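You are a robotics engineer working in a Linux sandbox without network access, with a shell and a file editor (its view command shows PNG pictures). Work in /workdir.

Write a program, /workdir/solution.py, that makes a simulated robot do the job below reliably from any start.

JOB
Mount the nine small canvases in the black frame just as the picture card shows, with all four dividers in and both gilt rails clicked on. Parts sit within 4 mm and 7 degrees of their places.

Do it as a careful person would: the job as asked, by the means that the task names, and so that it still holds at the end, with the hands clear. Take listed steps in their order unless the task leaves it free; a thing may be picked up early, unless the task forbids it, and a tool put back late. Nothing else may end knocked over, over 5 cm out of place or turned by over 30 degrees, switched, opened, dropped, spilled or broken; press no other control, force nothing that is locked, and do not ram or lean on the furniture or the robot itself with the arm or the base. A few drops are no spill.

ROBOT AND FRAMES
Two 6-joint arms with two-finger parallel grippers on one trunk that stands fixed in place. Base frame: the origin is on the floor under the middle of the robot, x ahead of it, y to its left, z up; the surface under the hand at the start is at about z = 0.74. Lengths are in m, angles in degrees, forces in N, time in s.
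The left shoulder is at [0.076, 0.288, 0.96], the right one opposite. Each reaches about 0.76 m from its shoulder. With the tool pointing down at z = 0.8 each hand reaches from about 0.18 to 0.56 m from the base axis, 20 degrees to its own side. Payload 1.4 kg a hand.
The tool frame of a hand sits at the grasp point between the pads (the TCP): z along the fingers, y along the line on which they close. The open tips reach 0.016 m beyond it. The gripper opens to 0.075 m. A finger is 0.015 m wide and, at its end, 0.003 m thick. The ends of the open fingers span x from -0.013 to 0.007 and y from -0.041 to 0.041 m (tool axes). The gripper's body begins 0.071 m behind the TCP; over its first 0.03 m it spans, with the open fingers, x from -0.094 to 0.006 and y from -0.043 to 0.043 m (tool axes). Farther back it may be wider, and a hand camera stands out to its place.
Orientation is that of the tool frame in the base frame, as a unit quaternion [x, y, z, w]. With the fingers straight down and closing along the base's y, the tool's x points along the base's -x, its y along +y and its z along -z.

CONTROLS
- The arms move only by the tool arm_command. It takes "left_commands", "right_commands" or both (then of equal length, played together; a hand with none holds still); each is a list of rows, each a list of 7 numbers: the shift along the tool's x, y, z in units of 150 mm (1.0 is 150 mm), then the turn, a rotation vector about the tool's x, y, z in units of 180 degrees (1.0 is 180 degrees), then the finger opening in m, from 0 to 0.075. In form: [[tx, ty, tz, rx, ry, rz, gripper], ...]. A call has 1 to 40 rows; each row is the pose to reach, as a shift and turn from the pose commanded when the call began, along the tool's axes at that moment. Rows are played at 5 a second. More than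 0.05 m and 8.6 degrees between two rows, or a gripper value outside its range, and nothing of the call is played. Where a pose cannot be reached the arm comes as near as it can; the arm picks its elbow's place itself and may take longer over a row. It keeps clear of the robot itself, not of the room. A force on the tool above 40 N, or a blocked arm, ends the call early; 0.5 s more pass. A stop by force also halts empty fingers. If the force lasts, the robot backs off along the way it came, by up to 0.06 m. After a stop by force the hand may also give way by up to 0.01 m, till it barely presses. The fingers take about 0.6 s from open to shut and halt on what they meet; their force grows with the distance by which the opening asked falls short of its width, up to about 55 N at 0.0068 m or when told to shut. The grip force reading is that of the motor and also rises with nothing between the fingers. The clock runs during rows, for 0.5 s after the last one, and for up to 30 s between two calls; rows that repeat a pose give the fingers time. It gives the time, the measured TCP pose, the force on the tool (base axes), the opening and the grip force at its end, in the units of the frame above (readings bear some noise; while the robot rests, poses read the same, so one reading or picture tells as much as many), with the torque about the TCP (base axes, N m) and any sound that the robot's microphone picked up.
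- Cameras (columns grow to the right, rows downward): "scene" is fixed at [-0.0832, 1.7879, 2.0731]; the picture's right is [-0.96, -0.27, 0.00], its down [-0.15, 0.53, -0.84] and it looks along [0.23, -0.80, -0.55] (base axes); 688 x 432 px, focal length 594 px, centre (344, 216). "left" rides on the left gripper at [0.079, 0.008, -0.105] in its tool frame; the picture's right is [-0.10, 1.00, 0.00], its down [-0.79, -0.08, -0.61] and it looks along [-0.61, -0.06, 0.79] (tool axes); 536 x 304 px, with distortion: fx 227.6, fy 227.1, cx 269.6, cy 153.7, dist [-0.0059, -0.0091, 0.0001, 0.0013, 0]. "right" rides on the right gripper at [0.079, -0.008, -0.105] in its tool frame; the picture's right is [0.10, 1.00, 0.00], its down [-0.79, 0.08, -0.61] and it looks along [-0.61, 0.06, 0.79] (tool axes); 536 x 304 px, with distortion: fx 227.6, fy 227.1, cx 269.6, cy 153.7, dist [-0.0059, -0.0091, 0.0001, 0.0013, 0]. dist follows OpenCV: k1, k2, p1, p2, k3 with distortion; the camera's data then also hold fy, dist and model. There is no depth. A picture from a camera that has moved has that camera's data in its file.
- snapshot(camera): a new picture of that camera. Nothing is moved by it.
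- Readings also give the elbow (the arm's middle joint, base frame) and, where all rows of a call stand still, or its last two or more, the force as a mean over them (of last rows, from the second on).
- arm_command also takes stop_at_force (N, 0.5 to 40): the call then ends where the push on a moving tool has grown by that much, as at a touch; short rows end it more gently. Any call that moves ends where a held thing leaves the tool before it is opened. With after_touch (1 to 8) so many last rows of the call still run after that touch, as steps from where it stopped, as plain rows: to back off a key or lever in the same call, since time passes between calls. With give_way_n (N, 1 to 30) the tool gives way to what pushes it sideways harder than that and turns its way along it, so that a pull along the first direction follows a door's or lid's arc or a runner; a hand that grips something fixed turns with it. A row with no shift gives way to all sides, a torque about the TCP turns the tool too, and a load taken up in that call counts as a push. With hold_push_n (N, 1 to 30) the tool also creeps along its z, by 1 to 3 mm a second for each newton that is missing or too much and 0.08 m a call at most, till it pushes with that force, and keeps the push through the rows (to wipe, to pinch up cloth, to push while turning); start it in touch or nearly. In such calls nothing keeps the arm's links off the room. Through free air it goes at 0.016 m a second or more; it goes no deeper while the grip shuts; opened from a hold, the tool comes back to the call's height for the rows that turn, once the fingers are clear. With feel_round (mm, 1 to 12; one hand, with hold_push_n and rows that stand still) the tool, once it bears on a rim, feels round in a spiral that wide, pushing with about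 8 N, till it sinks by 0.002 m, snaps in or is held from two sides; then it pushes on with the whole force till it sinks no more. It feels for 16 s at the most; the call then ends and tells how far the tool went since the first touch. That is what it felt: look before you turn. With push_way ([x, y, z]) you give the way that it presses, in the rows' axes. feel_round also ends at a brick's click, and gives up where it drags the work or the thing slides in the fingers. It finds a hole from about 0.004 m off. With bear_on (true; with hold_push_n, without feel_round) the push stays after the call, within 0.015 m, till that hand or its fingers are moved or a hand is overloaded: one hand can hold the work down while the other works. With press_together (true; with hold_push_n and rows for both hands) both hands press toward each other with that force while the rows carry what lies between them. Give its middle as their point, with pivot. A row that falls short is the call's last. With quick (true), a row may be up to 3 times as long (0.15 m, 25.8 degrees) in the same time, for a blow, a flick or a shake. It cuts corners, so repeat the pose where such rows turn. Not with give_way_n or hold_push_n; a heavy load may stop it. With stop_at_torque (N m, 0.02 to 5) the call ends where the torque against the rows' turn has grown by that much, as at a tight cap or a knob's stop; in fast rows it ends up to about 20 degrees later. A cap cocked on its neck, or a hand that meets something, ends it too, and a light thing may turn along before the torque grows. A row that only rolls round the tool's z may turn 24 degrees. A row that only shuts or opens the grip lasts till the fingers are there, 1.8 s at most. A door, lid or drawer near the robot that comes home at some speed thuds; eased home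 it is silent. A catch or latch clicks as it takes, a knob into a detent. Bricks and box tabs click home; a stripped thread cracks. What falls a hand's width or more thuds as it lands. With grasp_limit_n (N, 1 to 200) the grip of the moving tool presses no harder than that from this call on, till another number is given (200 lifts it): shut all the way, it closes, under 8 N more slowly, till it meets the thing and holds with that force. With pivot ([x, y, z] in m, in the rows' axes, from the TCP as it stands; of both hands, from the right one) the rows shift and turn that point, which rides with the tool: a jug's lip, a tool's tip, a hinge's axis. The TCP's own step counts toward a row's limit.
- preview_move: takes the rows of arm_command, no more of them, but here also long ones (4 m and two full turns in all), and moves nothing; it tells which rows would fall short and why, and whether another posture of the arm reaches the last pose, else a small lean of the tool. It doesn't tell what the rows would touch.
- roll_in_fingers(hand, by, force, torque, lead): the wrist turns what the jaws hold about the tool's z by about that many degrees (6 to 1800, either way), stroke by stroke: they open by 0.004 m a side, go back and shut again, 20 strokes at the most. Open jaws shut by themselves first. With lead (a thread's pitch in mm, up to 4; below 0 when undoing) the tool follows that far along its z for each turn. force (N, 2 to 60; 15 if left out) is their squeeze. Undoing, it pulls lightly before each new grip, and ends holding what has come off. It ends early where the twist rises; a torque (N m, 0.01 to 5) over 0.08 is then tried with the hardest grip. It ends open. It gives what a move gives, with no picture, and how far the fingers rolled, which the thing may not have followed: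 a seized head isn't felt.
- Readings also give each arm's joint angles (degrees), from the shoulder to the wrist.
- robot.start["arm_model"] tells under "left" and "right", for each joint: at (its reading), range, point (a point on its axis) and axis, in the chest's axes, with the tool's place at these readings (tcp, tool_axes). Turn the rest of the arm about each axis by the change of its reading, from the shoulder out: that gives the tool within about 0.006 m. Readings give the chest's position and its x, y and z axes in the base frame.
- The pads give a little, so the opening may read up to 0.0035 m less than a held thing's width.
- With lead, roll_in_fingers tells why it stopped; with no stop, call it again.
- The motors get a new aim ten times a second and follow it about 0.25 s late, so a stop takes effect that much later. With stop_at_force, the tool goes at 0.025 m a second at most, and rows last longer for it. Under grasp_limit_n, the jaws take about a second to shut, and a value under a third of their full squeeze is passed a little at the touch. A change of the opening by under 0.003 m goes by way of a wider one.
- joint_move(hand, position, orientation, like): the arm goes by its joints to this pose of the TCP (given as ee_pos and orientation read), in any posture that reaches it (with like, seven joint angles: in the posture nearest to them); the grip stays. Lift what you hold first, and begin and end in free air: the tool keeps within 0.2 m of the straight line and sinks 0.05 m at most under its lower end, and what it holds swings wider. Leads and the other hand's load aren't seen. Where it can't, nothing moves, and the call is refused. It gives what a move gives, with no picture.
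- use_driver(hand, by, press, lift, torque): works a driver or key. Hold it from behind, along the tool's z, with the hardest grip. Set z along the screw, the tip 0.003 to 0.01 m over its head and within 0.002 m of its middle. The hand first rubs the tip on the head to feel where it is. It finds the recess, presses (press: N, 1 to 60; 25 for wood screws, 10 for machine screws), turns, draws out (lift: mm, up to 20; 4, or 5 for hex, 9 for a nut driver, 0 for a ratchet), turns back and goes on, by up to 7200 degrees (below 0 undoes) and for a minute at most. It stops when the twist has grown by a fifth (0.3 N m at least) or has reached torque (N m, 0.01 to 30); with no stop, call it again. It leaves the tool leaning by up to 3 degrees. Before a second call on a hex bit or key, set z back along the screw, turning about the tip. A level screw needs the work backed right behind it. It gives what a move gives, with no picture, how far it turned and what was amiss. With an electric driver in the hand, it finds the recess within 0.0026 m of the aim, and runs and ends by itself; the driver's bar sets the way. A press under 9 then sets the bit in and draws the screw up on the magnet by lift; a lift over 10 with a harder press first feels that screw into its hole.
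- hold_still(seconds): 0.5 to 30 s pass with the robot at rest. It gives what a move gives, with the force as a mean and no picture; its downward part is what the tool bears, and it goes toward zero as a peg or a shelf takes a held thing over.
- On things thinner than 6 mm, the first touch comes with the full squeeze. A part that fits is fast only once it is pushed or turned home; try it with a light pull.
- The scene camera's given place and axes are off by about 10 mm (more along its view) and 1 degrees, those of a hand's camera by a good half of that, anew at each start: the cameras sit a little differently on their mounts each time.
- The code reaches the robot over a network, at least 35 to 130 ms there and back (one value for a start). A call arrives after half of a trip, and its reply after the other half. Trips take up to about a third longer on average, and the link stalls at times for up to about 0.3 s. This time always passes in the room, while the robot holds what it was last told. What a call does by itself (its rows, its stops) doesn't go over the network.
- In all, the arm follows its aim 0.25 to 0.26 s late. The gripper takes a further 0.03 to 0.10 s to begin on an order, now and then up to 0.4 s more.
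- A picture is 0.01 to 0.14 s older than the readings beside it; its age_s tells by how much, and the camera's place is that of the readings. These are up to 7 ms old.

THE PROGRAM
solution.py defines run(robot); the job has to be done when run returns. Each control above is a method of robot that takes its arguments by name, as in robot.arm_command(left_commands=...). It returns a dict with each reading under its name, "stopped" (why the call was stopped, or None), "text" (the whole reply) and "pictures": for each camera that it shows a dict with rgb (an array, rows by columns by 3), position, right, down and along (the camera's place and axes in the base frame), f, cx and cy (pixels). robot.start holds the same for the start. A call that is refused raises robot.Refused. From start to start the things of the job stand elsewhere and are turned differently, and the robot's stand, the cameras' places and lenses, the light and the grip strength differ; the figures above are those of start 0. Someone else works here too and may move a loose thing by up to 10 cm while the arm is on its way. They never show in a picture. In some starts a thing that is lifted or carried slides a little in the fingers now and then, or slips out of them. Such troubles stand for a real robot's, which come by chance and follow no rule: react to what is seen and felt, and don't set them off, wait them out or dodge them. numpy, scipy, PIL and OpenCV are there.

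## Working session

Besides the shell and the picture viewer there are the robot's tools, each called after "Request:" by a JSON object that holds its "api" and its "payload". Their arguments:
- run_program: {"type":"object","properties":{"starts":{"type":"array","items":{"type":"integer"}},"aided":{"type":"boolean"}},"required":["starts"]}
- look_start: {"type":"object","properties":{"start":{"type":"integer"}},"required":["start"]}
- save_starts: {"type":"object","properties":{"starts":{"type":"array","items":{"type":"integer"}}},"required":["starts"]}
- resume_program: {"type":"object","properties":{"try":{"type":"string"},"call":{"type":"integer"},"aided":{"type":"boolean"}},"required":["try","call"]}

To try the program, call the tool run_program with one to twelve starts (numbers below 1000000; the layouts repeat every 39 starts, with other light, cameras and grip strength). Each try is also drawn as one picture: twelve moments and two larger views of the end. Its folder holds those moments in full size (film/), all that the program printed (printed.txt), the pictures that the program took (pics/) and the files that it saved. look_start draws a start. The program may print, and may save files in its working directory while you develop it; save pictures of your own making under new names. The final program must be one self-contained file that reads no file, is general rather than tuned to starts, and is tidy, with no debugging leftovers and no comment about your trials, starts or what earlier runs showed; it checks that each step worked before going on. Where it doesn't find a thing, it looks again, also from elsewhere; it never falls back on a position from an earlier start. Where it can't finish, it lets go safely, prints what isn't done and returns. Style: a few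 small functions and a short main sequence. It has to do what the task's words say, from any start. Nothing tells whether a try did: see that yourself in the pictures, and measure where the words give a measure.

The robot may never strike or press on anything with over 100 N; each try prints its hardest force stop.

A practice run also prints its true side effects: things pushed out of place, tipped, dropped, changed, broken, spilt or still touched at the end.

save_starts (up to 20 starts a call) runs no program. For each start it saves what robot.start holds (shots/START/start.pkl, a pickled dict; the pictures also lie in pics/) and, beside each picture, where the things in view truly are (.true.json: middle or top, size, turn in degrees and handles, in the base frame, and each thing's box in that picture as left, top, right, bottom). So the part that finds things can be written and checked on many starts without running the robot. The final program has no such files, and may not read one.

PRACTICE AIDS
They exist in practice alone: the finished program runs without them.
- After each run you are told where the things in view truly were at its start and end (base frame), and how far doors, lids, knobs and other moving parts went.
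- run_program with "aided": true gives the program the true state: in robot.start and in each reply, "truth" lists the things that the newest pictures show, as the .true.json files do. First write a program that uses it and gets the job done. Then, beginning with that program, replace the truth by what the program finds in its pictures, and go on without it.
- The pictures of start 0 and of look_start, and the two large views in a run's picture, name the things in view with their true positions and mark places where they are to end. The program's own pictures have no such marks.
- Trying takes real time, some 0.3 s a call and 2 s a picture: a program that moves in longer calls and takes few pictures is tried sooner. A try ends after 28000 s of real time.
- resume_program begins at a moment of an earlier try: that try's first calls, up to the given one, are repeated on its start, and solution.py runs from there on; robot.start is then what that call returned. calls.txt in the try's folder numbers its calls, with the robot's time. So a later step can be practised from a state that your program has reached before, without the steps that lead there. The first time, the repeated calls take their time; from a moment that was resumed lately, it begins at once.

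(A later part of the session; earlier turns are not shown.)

```bash
cd /workdir && ls && wc -l src/* && cat dev.py && cat build.py && cat sub.py && cat lg.sh
```

```text
V.pkl
__pycache__
bars.npy
build.py
data.py
dev.py
ed1.py
ed2.py
edges.py
exp.py
exp_div.py
exp_ins.py
final.py
geo.py
kin.py
lab.py
lg.sh
lib_dev.py
moved.py
o1.txt
o2.txt
pics
pv.py
runs
shots
solution.py
src
src_022
src_023
start0
sub.py
t1.py
t10.py
t11.py
t12.py
t13.py
t14.py
t15.py
t16.py
t17.py
t18.py
t19.py
t2.py
t20.py
t21.py
t22.py
t23.py
t24.py
t25.py
t26.py
t27.py
t28.py
t29.py
t3.py
t30.py
t31.py
t32.py
t33.py
t34.py
t35.py
t36.py
t37.py
t38.py
t4.py
t5.py
t6.py
t7.py
t8.py
t9.py
tex.pkl
true.pkl
trunkfit.pkl
trunkxy.pkl
v
  150 src/10_base.py
  111 src/20_shapes.py
  162 src/30_view.py
  245 src/35_find.py
  250 src/40_arm.py
   86 src/45_plan.py
  255 src/50_bench.py
  485 src/60_job.py
 1744 total
# dev harness: loads the sources, adds logging
import glob,pickle,time,os,sys,json
for _f in sorted(glob.glob('/workdir/src/[0-9]*.py')): exec(compile(open(_f).read(),_f,'exec'))
np.set_printoptions(suppress=True,linewidth=200,precision=2)
def mm(T): v=to_vector(T); return np.r_[v[:3]*1000,v[3:]].round(2)
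def say(*a):
    with open('log.txt','a') as f: print(*a,file=f)
def draw(view,items,K=2,gam=0.6):
    im=cv2.resize((255*np.clip(view.rgb/255.,0,1)**gam).astype(np.uint8),None,fx=K,fy=K,interpolation=cv2.INTER_CUBIC)
    for i,(s,T) in enumerate(items):
        P,n,c=view.edges(s,T,items[:i]+items[i+1:])
        if len(P)==0: continue
        uv=view.pixels(apply(T,P)); off,st=find_edges(view.sharp,uv,n,c,2)
        for u,o,w in zip(uv,off,st):
            cv2.circle(im,tuple(np.round(((u+.5)*K-.5)*8).astype(int)),6,(0,255,0) if abs(o)<1 and w>10 else (255,0,0),-1,cv2.LINE_AA,3)
    return im
def wr(n,im): cv2.imwrite(n,im[...,::-1])
def things(arm):
    return arm.robot.snapshot(camera=arm.name)['truth']
def tpose(t): return flat(t['centre'][0],t['centre'][1],t['foot_top_z'][0],t['yaw'])
_VIEWS=[]; TAG=['']
def _look(self):
    r=self.robot.snapshot(camera=self.name); p=r['pictures'][self.name]; self.listen(r)
    if r.get('heard'): say('   HEARD in snapshot',r['heard'])
    with open('views.pkl','ab') as f: pickle.dump(dict(n=len(_VIEWS),arm=self.name,p={k:v for k,v in p.items() if k!='rgb'},base=self.base,reading=self.reading,offsets=self.offsets,mount=self.mount,gap=self.gap,truth=r.get('truth'),tag=TAG[0],time=self.reply['time_s']),f)
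    _VIEWS.append(1); v=View(p,self.hand,self.mount,self.gap); v.n=len(_VIEWS)-1; v.truth=r.get('truth'); return v
Arm.look=_look
def views(d,final=False):
    out=[]; fs=[f for f in sorted(glob.glob(d+'/pics/*.png'),key=lambda f:int(f.split('/')[-1].split('_')[0])) if '/000_' not in f]
    with open(d+'/views.pkl','rb') as f:
        while True:
            try: out.append(pickle.load(f))
            except EOFError: break
    last={m['arm']:m for m in out}
    for m,f in zip(out,fs):
        m['file']=f
        if final: m.update({k:v for k,v in last[m['arm']].items() if k in('offsets','mount','base')})
    return out
def mkview(m):
    base=np.array([.06,.3 if m['arm']=='left' else -.3,.96])
    v=View(dict(m['p'],rgb=cv2.imread(m['file'])[...,::-1].copy()),forward(m.get('base',base),joints(base,m['reading'])+m['offsets']),m['mount'],m['gap']); v.n=m['n']; v.truth=m['truth']; return v
def grid(ims,c):
    h=max(i.shape[0] for i in ims); w=max(i.shape[1] for i in ims); o=np.zeros(((len(ims)+c-1)//c*h,c*w,3),np.uint8)
    for k,i in enumerate(ims): o[k//c*h:k//c*h+i.shape[0],k%c*w:k%c*w+i.shape[1]]=i
    return o
def truth_in_frame(view,shape,place):
    if not getattr(view,'truth',None): return ''
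    try:
        F=tpose([t for t in view.truth if 'frame' in t['name']][0]); S=F@place
        nm={SHORT:'short divider',LONG:'long divider'}.get(shape,shape.name)
        t=min((t for t in view.truth if t['name']==nm),key=lambda t:np.linalg.norm(t['centre']-S[:3,3]))
        d=apply(inverse(S),np.array(t['centre']))*1000
        return 'TRUE(%.0f %.0f z %.0f..%.0f yaw %.0f)'%(d[0],d[1],(t['foot_top_z'][0]-BENCH-place[2,3])*1000,(t['foot_top_z'][1]-BENCH-place[2,3]-shape.height)*1000,(t['yaw']-yaw_of(S)+90)%180-90)
    except Exception as e: return 'TRUE?'
def report(bench,part,vs):
    nm={SHORT:'short divider',LONG:'long divider'}.get(part.shape,part.shape.name)
    ts=[t for v in vs for t in (v.truth or []) if t['name']==nm]
    if not ts: return say('  seen',nm,mm(part.pose)[[0,1,2,5]])
    t=min(ts,key=lambda t:np.linalg.norm(t['centre']-part.pose[:3,3])); e=mm(inverse(tpose(t))@part.pose)[[0,1,2,5]]
    say('  seen',nm,mm(part.pose)[[0,1,2,5]].round(0),'err',e.round(0))
def truth_of(view,shape,T):
    if not getattr(view,'truth',None): return ''
    nm={SHORT:'short divider',LONG:'long divider'}.get(shape,shape.name)
    ts=[t for t in view.truth if t['name']==nm]
    if not ts: return 'T?'
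    t=min(ts,key=lambda t:np.linalg.norm(t['centre']-T[:3,3]))
    d=apply(inverse(T),np.array(t['centre']))*1000-[0,0,shape.height*500]
    return 'T(%.0f %.0f %.0f tilt %.0f/%.0f)'%(*d,t['tilt'],tilt_of(T))
_note=Arm.note
def _n(self,reply):
    _note(self,reply)
    t=[l for l in reply.get('text','').split('\n') if l.strip() and not re.match(r'(left|right)_[a-z_ ]+: [-\[0-9]|time_s|chest|stops so far|(left|right) joints allow',l)]
    if VERBOSE[0] and hasattr(self,'aim'): say('      call',getattr(self.robot,'n',0),self.name,'%.1f'%reply['time_s'],mm(self.reading)[:3],'trunk %.3f'%room_to_trunk(self.hand),'lim %.0f'%self.reaches(self.hand), reply[self.name+'_joint angles'])
    if t and reply is not self.robot.start: say('   TEXT',self.name,' | '.join(t)[:400])
Arm.note=_n
_travel=Arm.travel
def _t(self,T):
    if self.reply['time_s']>CAP[0]: CAP[0]=1e9; raise Lost('dev time cap')
    _travel(self,T)
Arm.travel=_t
CAP=[3000]; VERBOSE=[0]; RESUME=[None]
class Counted:
    def __init__(s,r,n=0): s.r=r; s.n=n; s.start=r.start; s.Refused=r.Refused
    def __getattr__(s,k):
        def f(**a): s.n+=1; return getattr(s.r,k)(**a)
        return f
SHAPES={s.name:s for s in (FRAME,*BARS,*CANVASES)}
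def checkpoint(bench,part=None):
    class P(pickle.Pickler):
        def persistent_id(s,o):
            if isinstance(o,Shape): return ('shape',o.name)
            if isinstance(o,Arm): return ('arm',bench.arms.index(o))
            if isinstance(o,Part): return ('part',bench.parts.index(o))
            if isinstance(o,Counted): return ('robot',0)
    n=bench.left.robot.n
    with open('state_%d.pkl'%n,'wb') as f: P(f).dump((bench.__dict__,[dict(a.__dict__,reply={k:v for k,v in a.reply.items() if k!='pictures'}) for a in bench.arms],[p.__dict__ for p in bench.parts]))
    say('CHECKPOINT',n,part and part.shape.name)
def restore(robot,path):
    b=Bench.__new__(Bench); arms=[Arm.__new__(Arm) for _ in range(2)]; parts=[Part(RAIL) for _ in range(15)]
    class U(pickle.Unpickler):
        def persistent_load(s,p): return {'shape':SHAPES,'arm':arms,'part':parts,'robot':[robot]}[p[0]][p[1]]
    d,A,Ps=U(open(path,'rb')).load(); b.__dict__.update(d)
    for o,x in zip(arms+parts,A+Ps): o.__dict__.update(x)
    b.set_place(parts[0],parts[0].place); return b
_run=run
def run(robot):
    import traceback
    global Bench,prepare
    robot=Counted(robot)
    try:
        if RESUME[0]:
            robot.n=int(RESUME[0].split('_')[-1][:-4]); b=restore(robot,'/workdir/runs/'+RESUME[0]); Bench=lambda r:b; prepare=lambda b:0
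        _run(robot)
    except Exception: say(traceback.format_exc()); print('FAILED',traceback.format_exc()[-300:])
    say('END cpu %.0f calls %d'%(time.process_time(),robot.n))
# concatenates the sources without the DEV lines into final.py
import glob
s=''.join(open(f).read() for f in sorted(glob.glob('/workdir/src/[0-9]*.py')))
s=''.join(l for l in s.splitlines(True) if not l.rstrip().endswith('# DEV'))
open('/workdir/final.py','w').write(s); compile(s,'final','exec')
print(len(s.splitlines()),'lines; longest',max(map(len,s.splitlines())),'over 100:',sum(len(l)>100 for l in s.splitlines()))
def sub(p,*pairs):
    p='/workdir/src/'+p; s=open(p).read()
    for a,b in pairs:
        assert s.count(a)==1,(p,a,s.count(a)); s=s.replace(a,b)
    open(p,'w').write(s)
#!/bin/bash
# condensed log
grep -v "frame 0.[6-9]\|frame 1.0\|held [01].[06-9]\|  seen \|line up\|settle\|CHECKP\|  gap \|loose [01].[07-9]\| at [01].[04-9]" runs/$1/log.txt | cut -c1-${2:-150}
```

```bash
cd /workdir && cat src/10_base.py src/20_shapes.py src/30_view.py
```

```text
"""Mounts nine canvases, four dividers and two gilt rails in the black frame.

The hand cameras find every part by fitting a box model to its edges. Each part is lined up
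with its place by sight while it is held, set down, and looked at again before the next one.
"""
import collections
import contextlib
import itertools
import re

import cv2
import numpy as np
from scipy.optimize import least_squares, linear_sum_assignment
from scipy.spatial.transform import Rotation

BENCH, REST_HEIGHT = 0.74, 0.012


class Trouble(Exception):
    """A step did not work."""


class Lost(Exception):
    """Something is not found, however it is looked for."""


# ---------------------------------------------------------------- poses (4 x 4, metres, degrees)

def pose(rotation=np.eye(3), at=(0, 0, 0)):
    result = np.eye(4)
    result[:3, :3], result[:3, 3] = rotation, at
    return result


def shift(x, y, z):
    return pose(at=(x, y, z))


def turn(x, y, z):
    return pose(cv2.Rodrigues(np.radians([float(x), y, z]))[0])


def flat(x, y, z, yaw):
    return shift(x, y, z) @ turn(0, 0, yaw)


def inverse(T):
    return pose(T[:3, :3].T, -T[:3, :3].T @ T[:3, 3])


def apply(T, points):
    return points @ T[:3, :3].T + T[:3, 3]


def carried(poses, points):
    """The points as each one of a stack of poses carries them."""
    return np.einsum('...ij,kj->...ki', poses[..., :3, :3], points) + poses[..., None, :3, 3]


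def to_vector(T):
    return np.r_[T[:3, 3], Rotation.from_matrix(T[:3, :3]).as_rotvec(degrees=True)]


def from_vector(v):
    return shift(*v[:3]) @ turn(*v[3:])


def yaw_of(T):
    return np.degrees(np.arctan2(-T[0, 1], T[1, 1]))


def tilt_of(T):
    return np.degrees(np.arccos(np.clip(T[2, 2], -1, 1)))


def levelled(T, z):
    return flat(T[0, 3], T[1, 3], z, yaw_of(T))


def distance(A, B):
    return np.linalg.norm(A[:2, 3] - B[:2, 3])


def unit(v):
    return v / (np.linalg.norm(v, axis=-1, keepdims=True) + 1e-12)


def hand_at(x, y, z, yaw=0.0, lean=0.0):
    """The fingers point down and lean forward, the camera is behind them; yaw 0 faces ahead."""
    return flat(x, y, z, yaw) @ turn(0, 180 - lean, 0)


# ---------------------------------------------------------------- arm kinematics

SHOULDER_OUT, UPPER_ARM, FOREARM, WRIST = 0.02, 0.264, (0.245, 0.06), 0.074
TCP_FROM_WRIST = (0.044, 0.0, 0.1663)
LIMITS = np.array([[-120, 120], [-80, 112], [20, 170], [-82, 83], [-80, 80], [-112, 112]])


def forward(base, q):
    """The TCP's pose at the joint angles q: swing, shoulder, elbow, pitch, side, roll."""
    return (flat(*base, q[0]) @ shift(SHOULDER_OUT, 0, 0) @ turn(0, q[1], 0)
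            @ shift(0, 0, UPPER_ARM) @ turn(0, q[2] - 90, 0) @ shift(FOREARM[0], 0, FOREARM[1])
            @ turn(0, q[3] - 90, 0) @ shift(0, 0, -WRIST) @ turn(q[4], 0, 0) @ turn(0, 0, q[5])
            @ turn(0, 180, 0) @ shift(*TCP_FROM_WRIST))


def joints(base, T):
    """The joint angles for a pose or a stack of poses; the elbow reads -90 beyond reach."""
    x_axis, z_axis = T[..., :3, 0], T[..., :3, 2]
    wrist = T[..., :3, 3] - T[..., :3, :3] @ TCP_FROM_WRIST - base
    swing = np.arctan2(wrist[..., 1], wrist[..., 0])
    c, s = np.cos(swing), np.sin(swing)
    side = np.arcsin(np.clip(c * z_axis[..., 1] - s * z_axis[..., 0], -1, 1))
    lean = np.arctan2(c * z_axis[..., 0] + s * z_axis[..., 1], -z_axis[..., 2])
    ahead = np.stack([c * np.cos(lean), s * np.cos(lean), np.sin(lean)], -1)
    roll = np.arctan2(-np.sum(x_axis * np.cross(ahead, z_axis), -1), -np.sum(x_axis * ahead, -1))
    out = np.hypot(wrist[..., 0], wrist[..., 1]) - SHOULDER_OUT - WRIST * np.sin(lean)
    up = wrist[..., 2] + WRIST * np.cos(lean)
    length = np.hypot(*FOREARM)
    cosine = (out ** 2 + up ** 2 - UPPER_ARM ** 2 - length ** 2) / (2 * UPPER_ARM * length)
    bend = np.arccos(np.clip(cosine, -1, 1))
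    shoulder = np.arctan2(out, up) - np.arctan2(length * np.sin(bend),
                                                UPPER_ARM + length * np.cos(bend))
    elbow = np.where(cosine > 1, -np.pi / 2, bend + np.arctan2(FOREARM[1], FOREARM[0]))
    pitch = np.pi - lean - shoulder - elbow
    return np.degrees(np.stack([swing, shoulder, elbow, pitch, side, roll], -1))


def margin(base, T, offsets):
    """Degrees that are left to the nearest joint limit; below zero out of reach."""
    q = joints(base, T) - offsets
    return np.minimum(q - LIMITS[:, 0], LIMITS[:, 1] - q).min(-1)


def room_to_trunk(T):
    """Roughly how far a hand is from the robot's own body."""
    points = carried(T, np.array([(0.051, 0, -0.064), (-0.022, 0, -0.037), (-0.03, 0, -0.164)]))
    x, y, z = np.moveaxis(points, -1, 0)
    beside = np.hypot(np.maximum(np.abs(y) - 0.466, 0), np.maximum(np.abs(z - 0.865) - 0.088, 0))
    room = np.hypot(np.maximum(x - 0.281, 0), beside) + 0.3 * np.minimum(x - 0.281, 0)
    return (room + [0.047, 0.018, 0.013]).min(-1)


def room_to_card(card, points, taper=50):
    """Roughly how far a set of points is from the leaning picture card. A small taper keeps
    them off the space beside it too."""
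    x, y, z = np.moveaxis(apply(inverse(card), points), -1, 0)
    before = 0.5 * z - 0.866 * (y + 0.08)
    return np.maximum(before + taper * np.maximum(np.abs(x - 0.056) - 0.225, 0), z - 0.27).min(-1)


# ---------------------------------------------------------------- the things, as boxes

class Shape:
    """A body of boxes (x0, x1, y0, y1, z0, z1 in mm, colour), with points along its edges.
    Loose boxes hide what is behind them but give no edges."""

    def __init__(self, name, boxes, step=0.002, ground=(130, 132, 135), loose=()):
        self.name, self.ground = name, np.array(ground, float)
        self.boxes = np.array([np.sort(np.reshape(b[:6], (3, 2))).T for b in [*boxes, *loose]]) / 1000
        self.colours = np.array([b[6] for b in [*boxes, *loose]], float)
        self.half = self.boxes[:, 1, :2].max(0)
        self.height = self.boxes[:, 1, 2].max()
        points, axes = [], []
        for (low, high), axis, u, v in itertools.product(self.boxes[:len(boxes)], range(3), (0, 1), (0, 1)):
            count = int((high - low)[axis] / step + 0.5)
            points += [low + np.roll([(k + 0.5) / count, u, v], axis) * (high - low)
                       for k in range(count)]
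            axes += [axis] * count
        points, axes, eye = np.array(points), np.array(axes), np.eye(3)
        filled = 0
        for u, v in itertools.product((-2e-5, 2e-5), repeat=2):
            near = (points + u * eye[(axes + 1) % 3] + v * eye[(axes + 2) % 3])[:, None]
            filled += ((near > self.boxes[:, 0]) & (near < self.boxes[:, 1])).all(2).any(1)
        self.points, self.tangents = points[filled % 2 == 1], eye[axes[filled % 2 == 1]]

    def boxes_at(self, T):
        """The boxes of the body where it lies square at a pose."""
        return [(*np.ravel(1000 * apply(T, box).T), colour) for box, colour in zip(self.boxes, self.colours)]

    def hit(self, origin, rays):
        """Where each ray first meets the body (as a multiple of the ray) and the colour there."""
        slopes = (1 / np.where(np.abs(rays) < 1e-9, 1e-9, rays)).astype(np.float32)[:, None]
        boxes = (self.boxes - origin).astype(np.float32)
        first, second = boxes[:, 0] * slopes, boxes[:, 1] * slopes
        entries = np.minimum(first, second)
        enter, leave = entries.max(2), np.maximum(first, second).min(2)
        reach = np.where((enter <= leave) & (enter > 0), enter, np.inf)
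        rows, box = np.arange(len(rays)), reach.argmin(1)
        colour = self.colours[box]
        shade = np.where(colour.max(1) < 70, 0.25, 0.55)
        light = np.where(entries[rows, box].argmax(1) == 2, 1, shade)
        return reach[rows, box], colour * light[:, None]


BLACK, BACKING, SHADE = (50, 50, 54), (90, 90, 94), (85, 85, 85)
GREY, WHITE, GOLD = (145, 145, 150), (205, 203, 192), (190, 155, 45)


def between_notches(end, width):
    return (-end, -33 - width / 2), (-33 + width / 2, 33 - width / 2), (33 + width / 2, end)


def frame_boxes():
    boxes = [(-92.5, 92.5, -92.5, 92.5, 0, 6, BACKING), (-35.3, 35.3, -118.3, -103.8, 16, 16.3, GOLD)]
    for s in (1, -1):
        boxes += [(-122, 122, s * 99.5, s * 122, 0, 16, BLACK),
                  (s * 105.5, s * 122, -99.5, 99.5, 0, 16, BLACK),
                  (-105.5, 105.5, s * 92.5, s * 99.5, 0, 6, BLACK),
                  (s * 92.5, s * 105.5, -92.5, 92.5, 0, 11, BLACK)]
        boxes += [(a, b, s * 92.5, s * 99.5, 6, 16, BLACK) for a, b in between_notches(105.5, 15)]
        boxes += [(s * 92.5, s * 105.5, a, b, 11, 16, BLACK) for a, b in between_notches(92.5, 15)]
    return boxes


def canvas(name, colour, *strokes):
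    """A canvas with its motif: strokes of (colour, width or 0 to fill, x, y, ...) in mm."""
    shape = Shape(name + ' canvas', [(-25, 25, -25, 25, 0, 22, colour)])
    motif = np.full((200, 200, 3), colour, np.uint8)
    for paint, width, *corners in strokes:
        corners = np.int32(4 * np.reshape(corners, (-1, 2)))
        if width:
            cv2.polylines(motif, [np.r_[corners, corners[-1:]]], False, paint, int(4 * width))
        else:
            cv2.fillPoly(motif, [corners], paint)
    shape.motif = cv2.GaussianBlur(cv2.resize(np.float32(motif), (25, 25), interpolation=cv2.INTER_AREA),
                                   (0, 0), 0.6)
    return shape


FRAME = Shape('frame', frame_boxes(), 0.004)
SHORT = Shape('grey divider', [(-6.8, 6.8, -98, 98, 0, 5, GREY)]
              + [(-6.8, 6.8, a, b, 5, 10, GREY) for a, b in between_notches(98, 16.4)], ground=SHADE)
LONG = Shape('white divider', [(-6.9, 6.9, -104, 104, 5, 10, WHITE)]
             + [(-6.9, 6.9, a, b, 0, 5, WHITE) for a, b in between_notches(91.5, 16)], ground=(115,) * 3)
RAIL = Shape('gilt rail', [(-8.7, 8.7, -100, 100, 0, 14, GOLD)])
DIVIDERS, BARS = (SHORT, LONG), (SHORT, LONG, RAIL)

SNOW, DARK, PURPLE, TEAL = (240, 235, 225), (70, 35, 20), (95, 50, 146), (15, 152, 153)
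YELLOW, ORANGE, GREEN, RED = (232, 190, 45), (235, 110, 45), (54, 152, 38), (208, 43, 34)
CANVASES = (
    canvas('moon', PURPLE, (SNOW, 23, 18, 16.5), (PURPLE, 20, 24.5, 13), (SNOW, 4, 40, 9),
           (SNOW, 4, 43.5, 24), (SNOW, 0, 18, 50, 23.5, 43, 29, 50)),
    canvas('cloud', (224, 122, 160), (SNOW, 13, 11, 21, 39, 21), (SNOW, 21, 25, 16.5),
           (YELLOW, 78, 28.5, 82)),
    canvas('bird', (245, 130, 37), (DARK, 2.2, 4, 8.5, 10, 9, 13.5, 14, 17, 9, 23, 8.5),
           (DARK, 2.2, 24, 16, 30, 16.5, 33.5, 21.5, 37, 16.5, 43, 16),
           ((120, 35, 30), 0, 19, 50, 24.5, 44, 30.5, 50)),
    canvas('mountain', (27, 86, 172), (SNOW, 0, 6, 0, 42.5, 0, 34.5, 13, 27, 4.5, 18, 15),
           (TEAL, 15, 0, 50, 50, 50)),
    canvas('sun', YELLOW, (ORANGE, 25, 26.5, 39.5), (ORANGE, 2, 26.5, 7, 26.5, 22),
           (ORANGE, 2, 11, 12, 18, 24.5), (ORANGE, 2, 42, 12, 35, 24.5), (ORANGE, 2, 2, 25, 12, 31),
           (ORANGE, 2, 50, 26, 41, 31), (GREEN, 0, 0, 46, 29, 39, 50, 41.5, 50, 50, 0, 50)),
    canvas('barn', RED, (SNOW, 0, 15, 28, 34, 28, 34, 50, 15, 50), (RED, 1.5, 15, 28, 34, 51),
           (RED, 1.5, 34, 28, 15, 51)),
    canvas('lake', TEAL, (SNOW, 0, 23.5, 5.5, 23.5, 30, 39, 30),
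           (DARK, 0, 10.5, 31.5, 40.5, 31.5, 35, 40.5, 16.5, 40.5)),
    canvas('tree', GREEN, (DARK, 5, 25, 35, 25, 44), ((20, 70, 30), 0, 25, 3.5, 12, 35, 38.5, 35)),
    canvas('field', (126, 78, 41),
           *(((215, 165, 90), 1.8, 25 + 4.8 * k, 0, 25 + 14.2 * k, 50) for k in np.arange(-2.5, 3))))


# ---------------------------------------------------------------- pictures

FINGER_OUTLINE = np.array([(-50.2, 2.3, -35.9), (-7.3, -0.2, 12.4), (4.9, 0.5, 15.9), (6.4, 2.6, 14),
                           (6.1, 7.6, -12.4), (6.4, 23, -50.2), (11.7, 19.8, -60.9)]) / 1000
FINGER_ROOT = np.array([(6, 0, -60), (-60, 0, -60), (6, 0, 15)]) / 1000


def sample(image, pixels):
    flat_pixels = pixels.astype(np.float32).reshape(len(pixels), -1, 2)
    values = cv2.remap(image, flat_pixels, None, cv2.INTER_LINEAR, borderMode=cv2.BORDER_REPLICATE)
    return values.reshape(pixels.shape[:-1] + image.shape[2:])


def balanced(rgb):
    """The picture without its colour cast."""
    pixels = cv2.blur(rgb, (5, 5))[:220:4, ::4].reshape(-1, 3) + 1
    level = pixels.mean(1)
    grey = (np.ptp(pixels, axis=1) < 0.35 * level) & (level > 40) & (level < 200)
    return rgb / np.median(pixels[grey] / level[grey, None], 0).astype(np.float32) if grey.any() else rgb


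def find_edges(image, pixels, normals, contrast, search):
    """The offset along each normal to the best step of the given colour, and its strength."""
    steps = np.arange(-search - 1.5, search + 1.6, 0.5)
    line = pixels[:, None] + steps[None, :, None] * normals[:, None]
    along = normals[:, None, ::-1] * [1, -1]
    profile = np.mean([sample(image, line + a * along) for a in (-1.5, 0, 1.5)], 0)
    profile = np.einsum('nsc,nc->ns', profile, unit(contrast))
    slope, steps = profile[:, 4:] - profile[:, :-4], steps[3:-3]
    before, here, after = slope[:, :-2], slope[:, 1:-1], slope[:, 2:]
    strength = np.where((here >= before) & (here > after), np.maximum(here, 0), 0)
    best = (np.sqrt(strength) * np.exp(-0.5 * (steps / search) ** 2)).argmax(1)
    a, b, c, strength = (v[np.arange(len(best)), best] for v in (before, here, after, strength))
    return steps[best] + 0.25 * (a - c) / np.minimum(a - 2 * b + c, -1e-6) * (strength > 0), strength


class View:
    """A hand camera's picture, with the camera's pose in the base frame."""

    def __init__(self, picture, hand, mount, gap):
        self.picture, self.hand, self.camera, self.gap = picture, hand, hand @ mount, gap
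        self.rgb = balanced(picture['rgb'].astype(np.float32))
        self.sharp, self.soft = (cv2.GaussianBlur(self.rgb, (0, 0), s) for s in (0.7, 1.3))
        hidden = np.zeros(self.rgb.shape[:2], np.uint8)
        hidden[228:, 60:-60] = 1
        for side in (1, -1):
            finger = (np.r_[FINGER_OUTLINE, FINGER_ROOT] + [0, gap / 2, 0]) * [1, side, 1]
            cv2.fillConvexPoly(hidden, cv2.convexHull(np.int32(self.pixels(apply(hand, finger)))), 1)
        self.clear = 1 - cv2.dilate(hidden, np.ones((9, 9), np.uint8))
        self.clear[:3], self.clear[-3:], self.clear[:, :3], self.clear[:, -3:] = 0, 0, 0, 0

    def project(self, points):
        """Pixels of points in the camera's own frame; those behind it land far outside."""
        lens = self.picture
        k1, k2, p1, p2 = lens['dist'][:4]
        ahead = points[..., 2] > 0.02
        x, y = (np.where(ahead, points[..., k] / np.maximum(points[..., 2], 0.02), 9) for k in (0, 1))
        r2 = np.minimum(x * x + y * y, 3)
        k = 1 + k1 * r2 + k2 * r2 * r2
        return np.stack([(x * k + 2 * p1 * x * y + p2 * (r2 + 2 * x * x)) * lens['f'] + lens['cx'],
                         (y * k + 2 * p2 * x * y + p1 * (r2 + 2 * y * y)) * lens['fy'] + lens['cy']], -1)

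    def pixels(self, points):
        return self.project(apply(inverse(self.camera), points))

    def shows(self, pixels):
        return sample(self.clear, pixels) > 0

    def flattened(self, image, plane, cells, pitch):
        """The image as it lies on a plane, seen from above, and where that is in view."""
        steps = (np.arange(cells) - (cells - 1) / 2) * pitch
        x, y = np.meshgrid(steps, -steps)
        pixels = self.pixels(apply(plane, np.stack([x, y, 0 * x], -1)))
        return sample(image, pixels), self.shows(pixels)

    def on_plane(self, pixels, z):
        """The points at height z that are seen at these pixels."""
        lens = self.picture
        matrix = np.array([[lens['f'], 0, lens['cx']], [0, lens['fy'], lens['cy']], [0, 0, 1]])
        rays = cv2.undistortPoints(np.reshape(pixels, (-1, 1, 2)).astype(float), matrix,
                                   np.array(lens['dist'], float))[:, 0]
        rays = np.c_[rays, np.ones(len(rays))] @ self.camera[:3, :3].T
        return self.camera[:3, 3] + rays * (z - self.camera[2, 3]) / np.minimum(rays[:, 2:], -1e-3)

    def cast(self, scene, rays):
        """Depth and colour that the bodies of a scene, (shape, pose), give along camera rays."""
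        depth, colour = np.full(len(rays), np.inf), np.tile(scene[0][0].ground, (len(rays), 1))
        for shape, T in scene:
            camera = inverse(T) @ self.camera
            reach, surface = shape.hit(camera[:3, 3], rays @ camera[:3, :3].T)
            nearer = reach < depth
            depth[nearer], colour[nearer] = reach[nearer], surface[nearer]
        return depth, colour

    def edges(self, shape, T, others):
        """The edge points that should show: points, their normals in the picture, the step."""
        scene, local = [(shape, T), *others], inverse(self.camera) @ T
        points = apply(local, shape.points)
        keep = np.flatnonzero(self.shows(self.project(points)))
        keep = keep[self.cast(scene, points[keep])[0] > 0.998]
        points = points[keep]
        along = unit(self.project(points + 1e-4 * shape.tangents[keep] @ local[:3, :3].T)
                     - self.project(points))
        normals = along[:, ::-1] * [1, -1]
        pixel = np.c_[normals, np.zeros(len(keep))] / self.picture['f']
        rays = np.concatenate([points / points[:, 2:] + s * pixel for s in (-2, -0.3, 0.3, 2)])
        a, b, c, d = self.cast(scene, rays)[1].reshape(4, -1, 3)
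        step = np.linalg.norm(c - b, axis=1)
        clean = (step > 20) & (np.linalg.norm([a - b, d - c], axis=2).max(0) < 0.35 * step)
        return shape.points[keep[clean]], normals[clean], (c - b)[clean]

    def fit(self, shape, guess, spread, others=(), searches=(12, 8, 5, 3, 2)):
        """Moves a shape onto its edges in the picture. The spread (m, degrees, own axes) tells
        how far the guess may be off. Gives the pose and the share of edge points that agree."""
        T, swell = guess, 0.0
        prior = np.diag(np.r_[spread[:3], np.radians(spread[3:]), 0.05 if shape in BARS else 1e-5] ** -2.0)
        for search in searches:
            points, normals, contrast = self.edges(shape, T, others)
            if len(points) < 12:
                return T, 0.0
            pixels = self.pixels(apply(T, points))
            offsets, strength = find_edges(self.sharp if search < 8 else self.soft,
                                           pixels, normals, contrast, search)
            found, trust = pixels + offsets[:, None] * normals, np.minimum(strength / 25, 1) ** 2
            for round_ in range(5):
                local = inverse(self.camera) @ T
                seen = apply(local, points * [1 + swell, 1, 1])
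                error = np.sum((found - self.project(seen)) * normals, 1)
                pull = np.c_[normals, -np.sum(normals * seen[:, :2], 1) / seen[:, 2]]
                pull = self.picture['f'] * pull / seen[:, 2:] @ local[:3, :3]
                jacobian = np.c_[pull, np.cross(points, pull), pull[:, 0] * points[:, 0]]
                scale = max(search / (2 + round_), 0.5)
                weighted = jacobian.T * trust / (1 + (error / scale) ** 2) ** 2 / scale ** 2
                back = to_vector(inverse(T) @ guess)
                step = np.linalg.solve(weighted @ jacobian + prior, weighted @ error
                                       + prior @ np.r_[back[:3], np.radians(back[3:]), -swell])
                T, swell = T @ from_vector(np.r_[step[:3], np.degrees(step[3:6])]), swell + step[6]
        return T, float(np.mean(trust * (np.abs(error) < 1)))

    def slide(self, shape, T, reach, play, others=()):
        """Slides a bar along itself to where its ends and notches show best; gives how well."""
        offsets, scores = np.arange(-reach, reach + 1e-6, 0.0007), []
        marks = shape.points[(shape.tangents[:, 0] == 1) & (np.abs(shape.points[:, 0]) < 0.0045)
                             & (shape.points[:, 2] > 0.004)]
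        scene, back = [(shape, T), *others], inverse(self.camera)
        for line in marks.reshape(-1, np.sum((marks[:, 1:] == marks[0, 1:]).all(1)), 3):
            middle = apply(back @ T, line.mean(0))
            along = (back @ T)[:3, 1] * 0.0004
            depth, colour = self.cast(scene, np.array([middle, middle - along, middle + along]))
            if depth[0] < 0.997 or np.linalg.norm(colour[2] - colour[1]) < 20:
                continue
            pixels = self.pixels(apply(T, line + offsets[:, None, None] * [0, 1, 0]))
            across = unit(pixels[-1] - pixels[0])
            before, after = (sample(self.sharp, pixels + s * across) for s in (-1, 1))
            step = (after - before) @ unit(colour[2] - colour[1]) / ((after + before).mean(2) + 40)
            scores.append(np.where(self.shows(pixels).all(1), np.tanh(np.median(step, 1) / 0.2), 0.15))
        scores = np.array(scores or [0 * offsets])
        total = (cv2.dilate(scores, np.ones((1, 2 * int(play / 0.0007) + 1))) * 0.9 + scores * 0.1).mean(0)
        best = np.argmax(total - 0.05 * (offsets / reach) ** 2)
        return T @ shift(0, offsets[best], 0), total[best]
```

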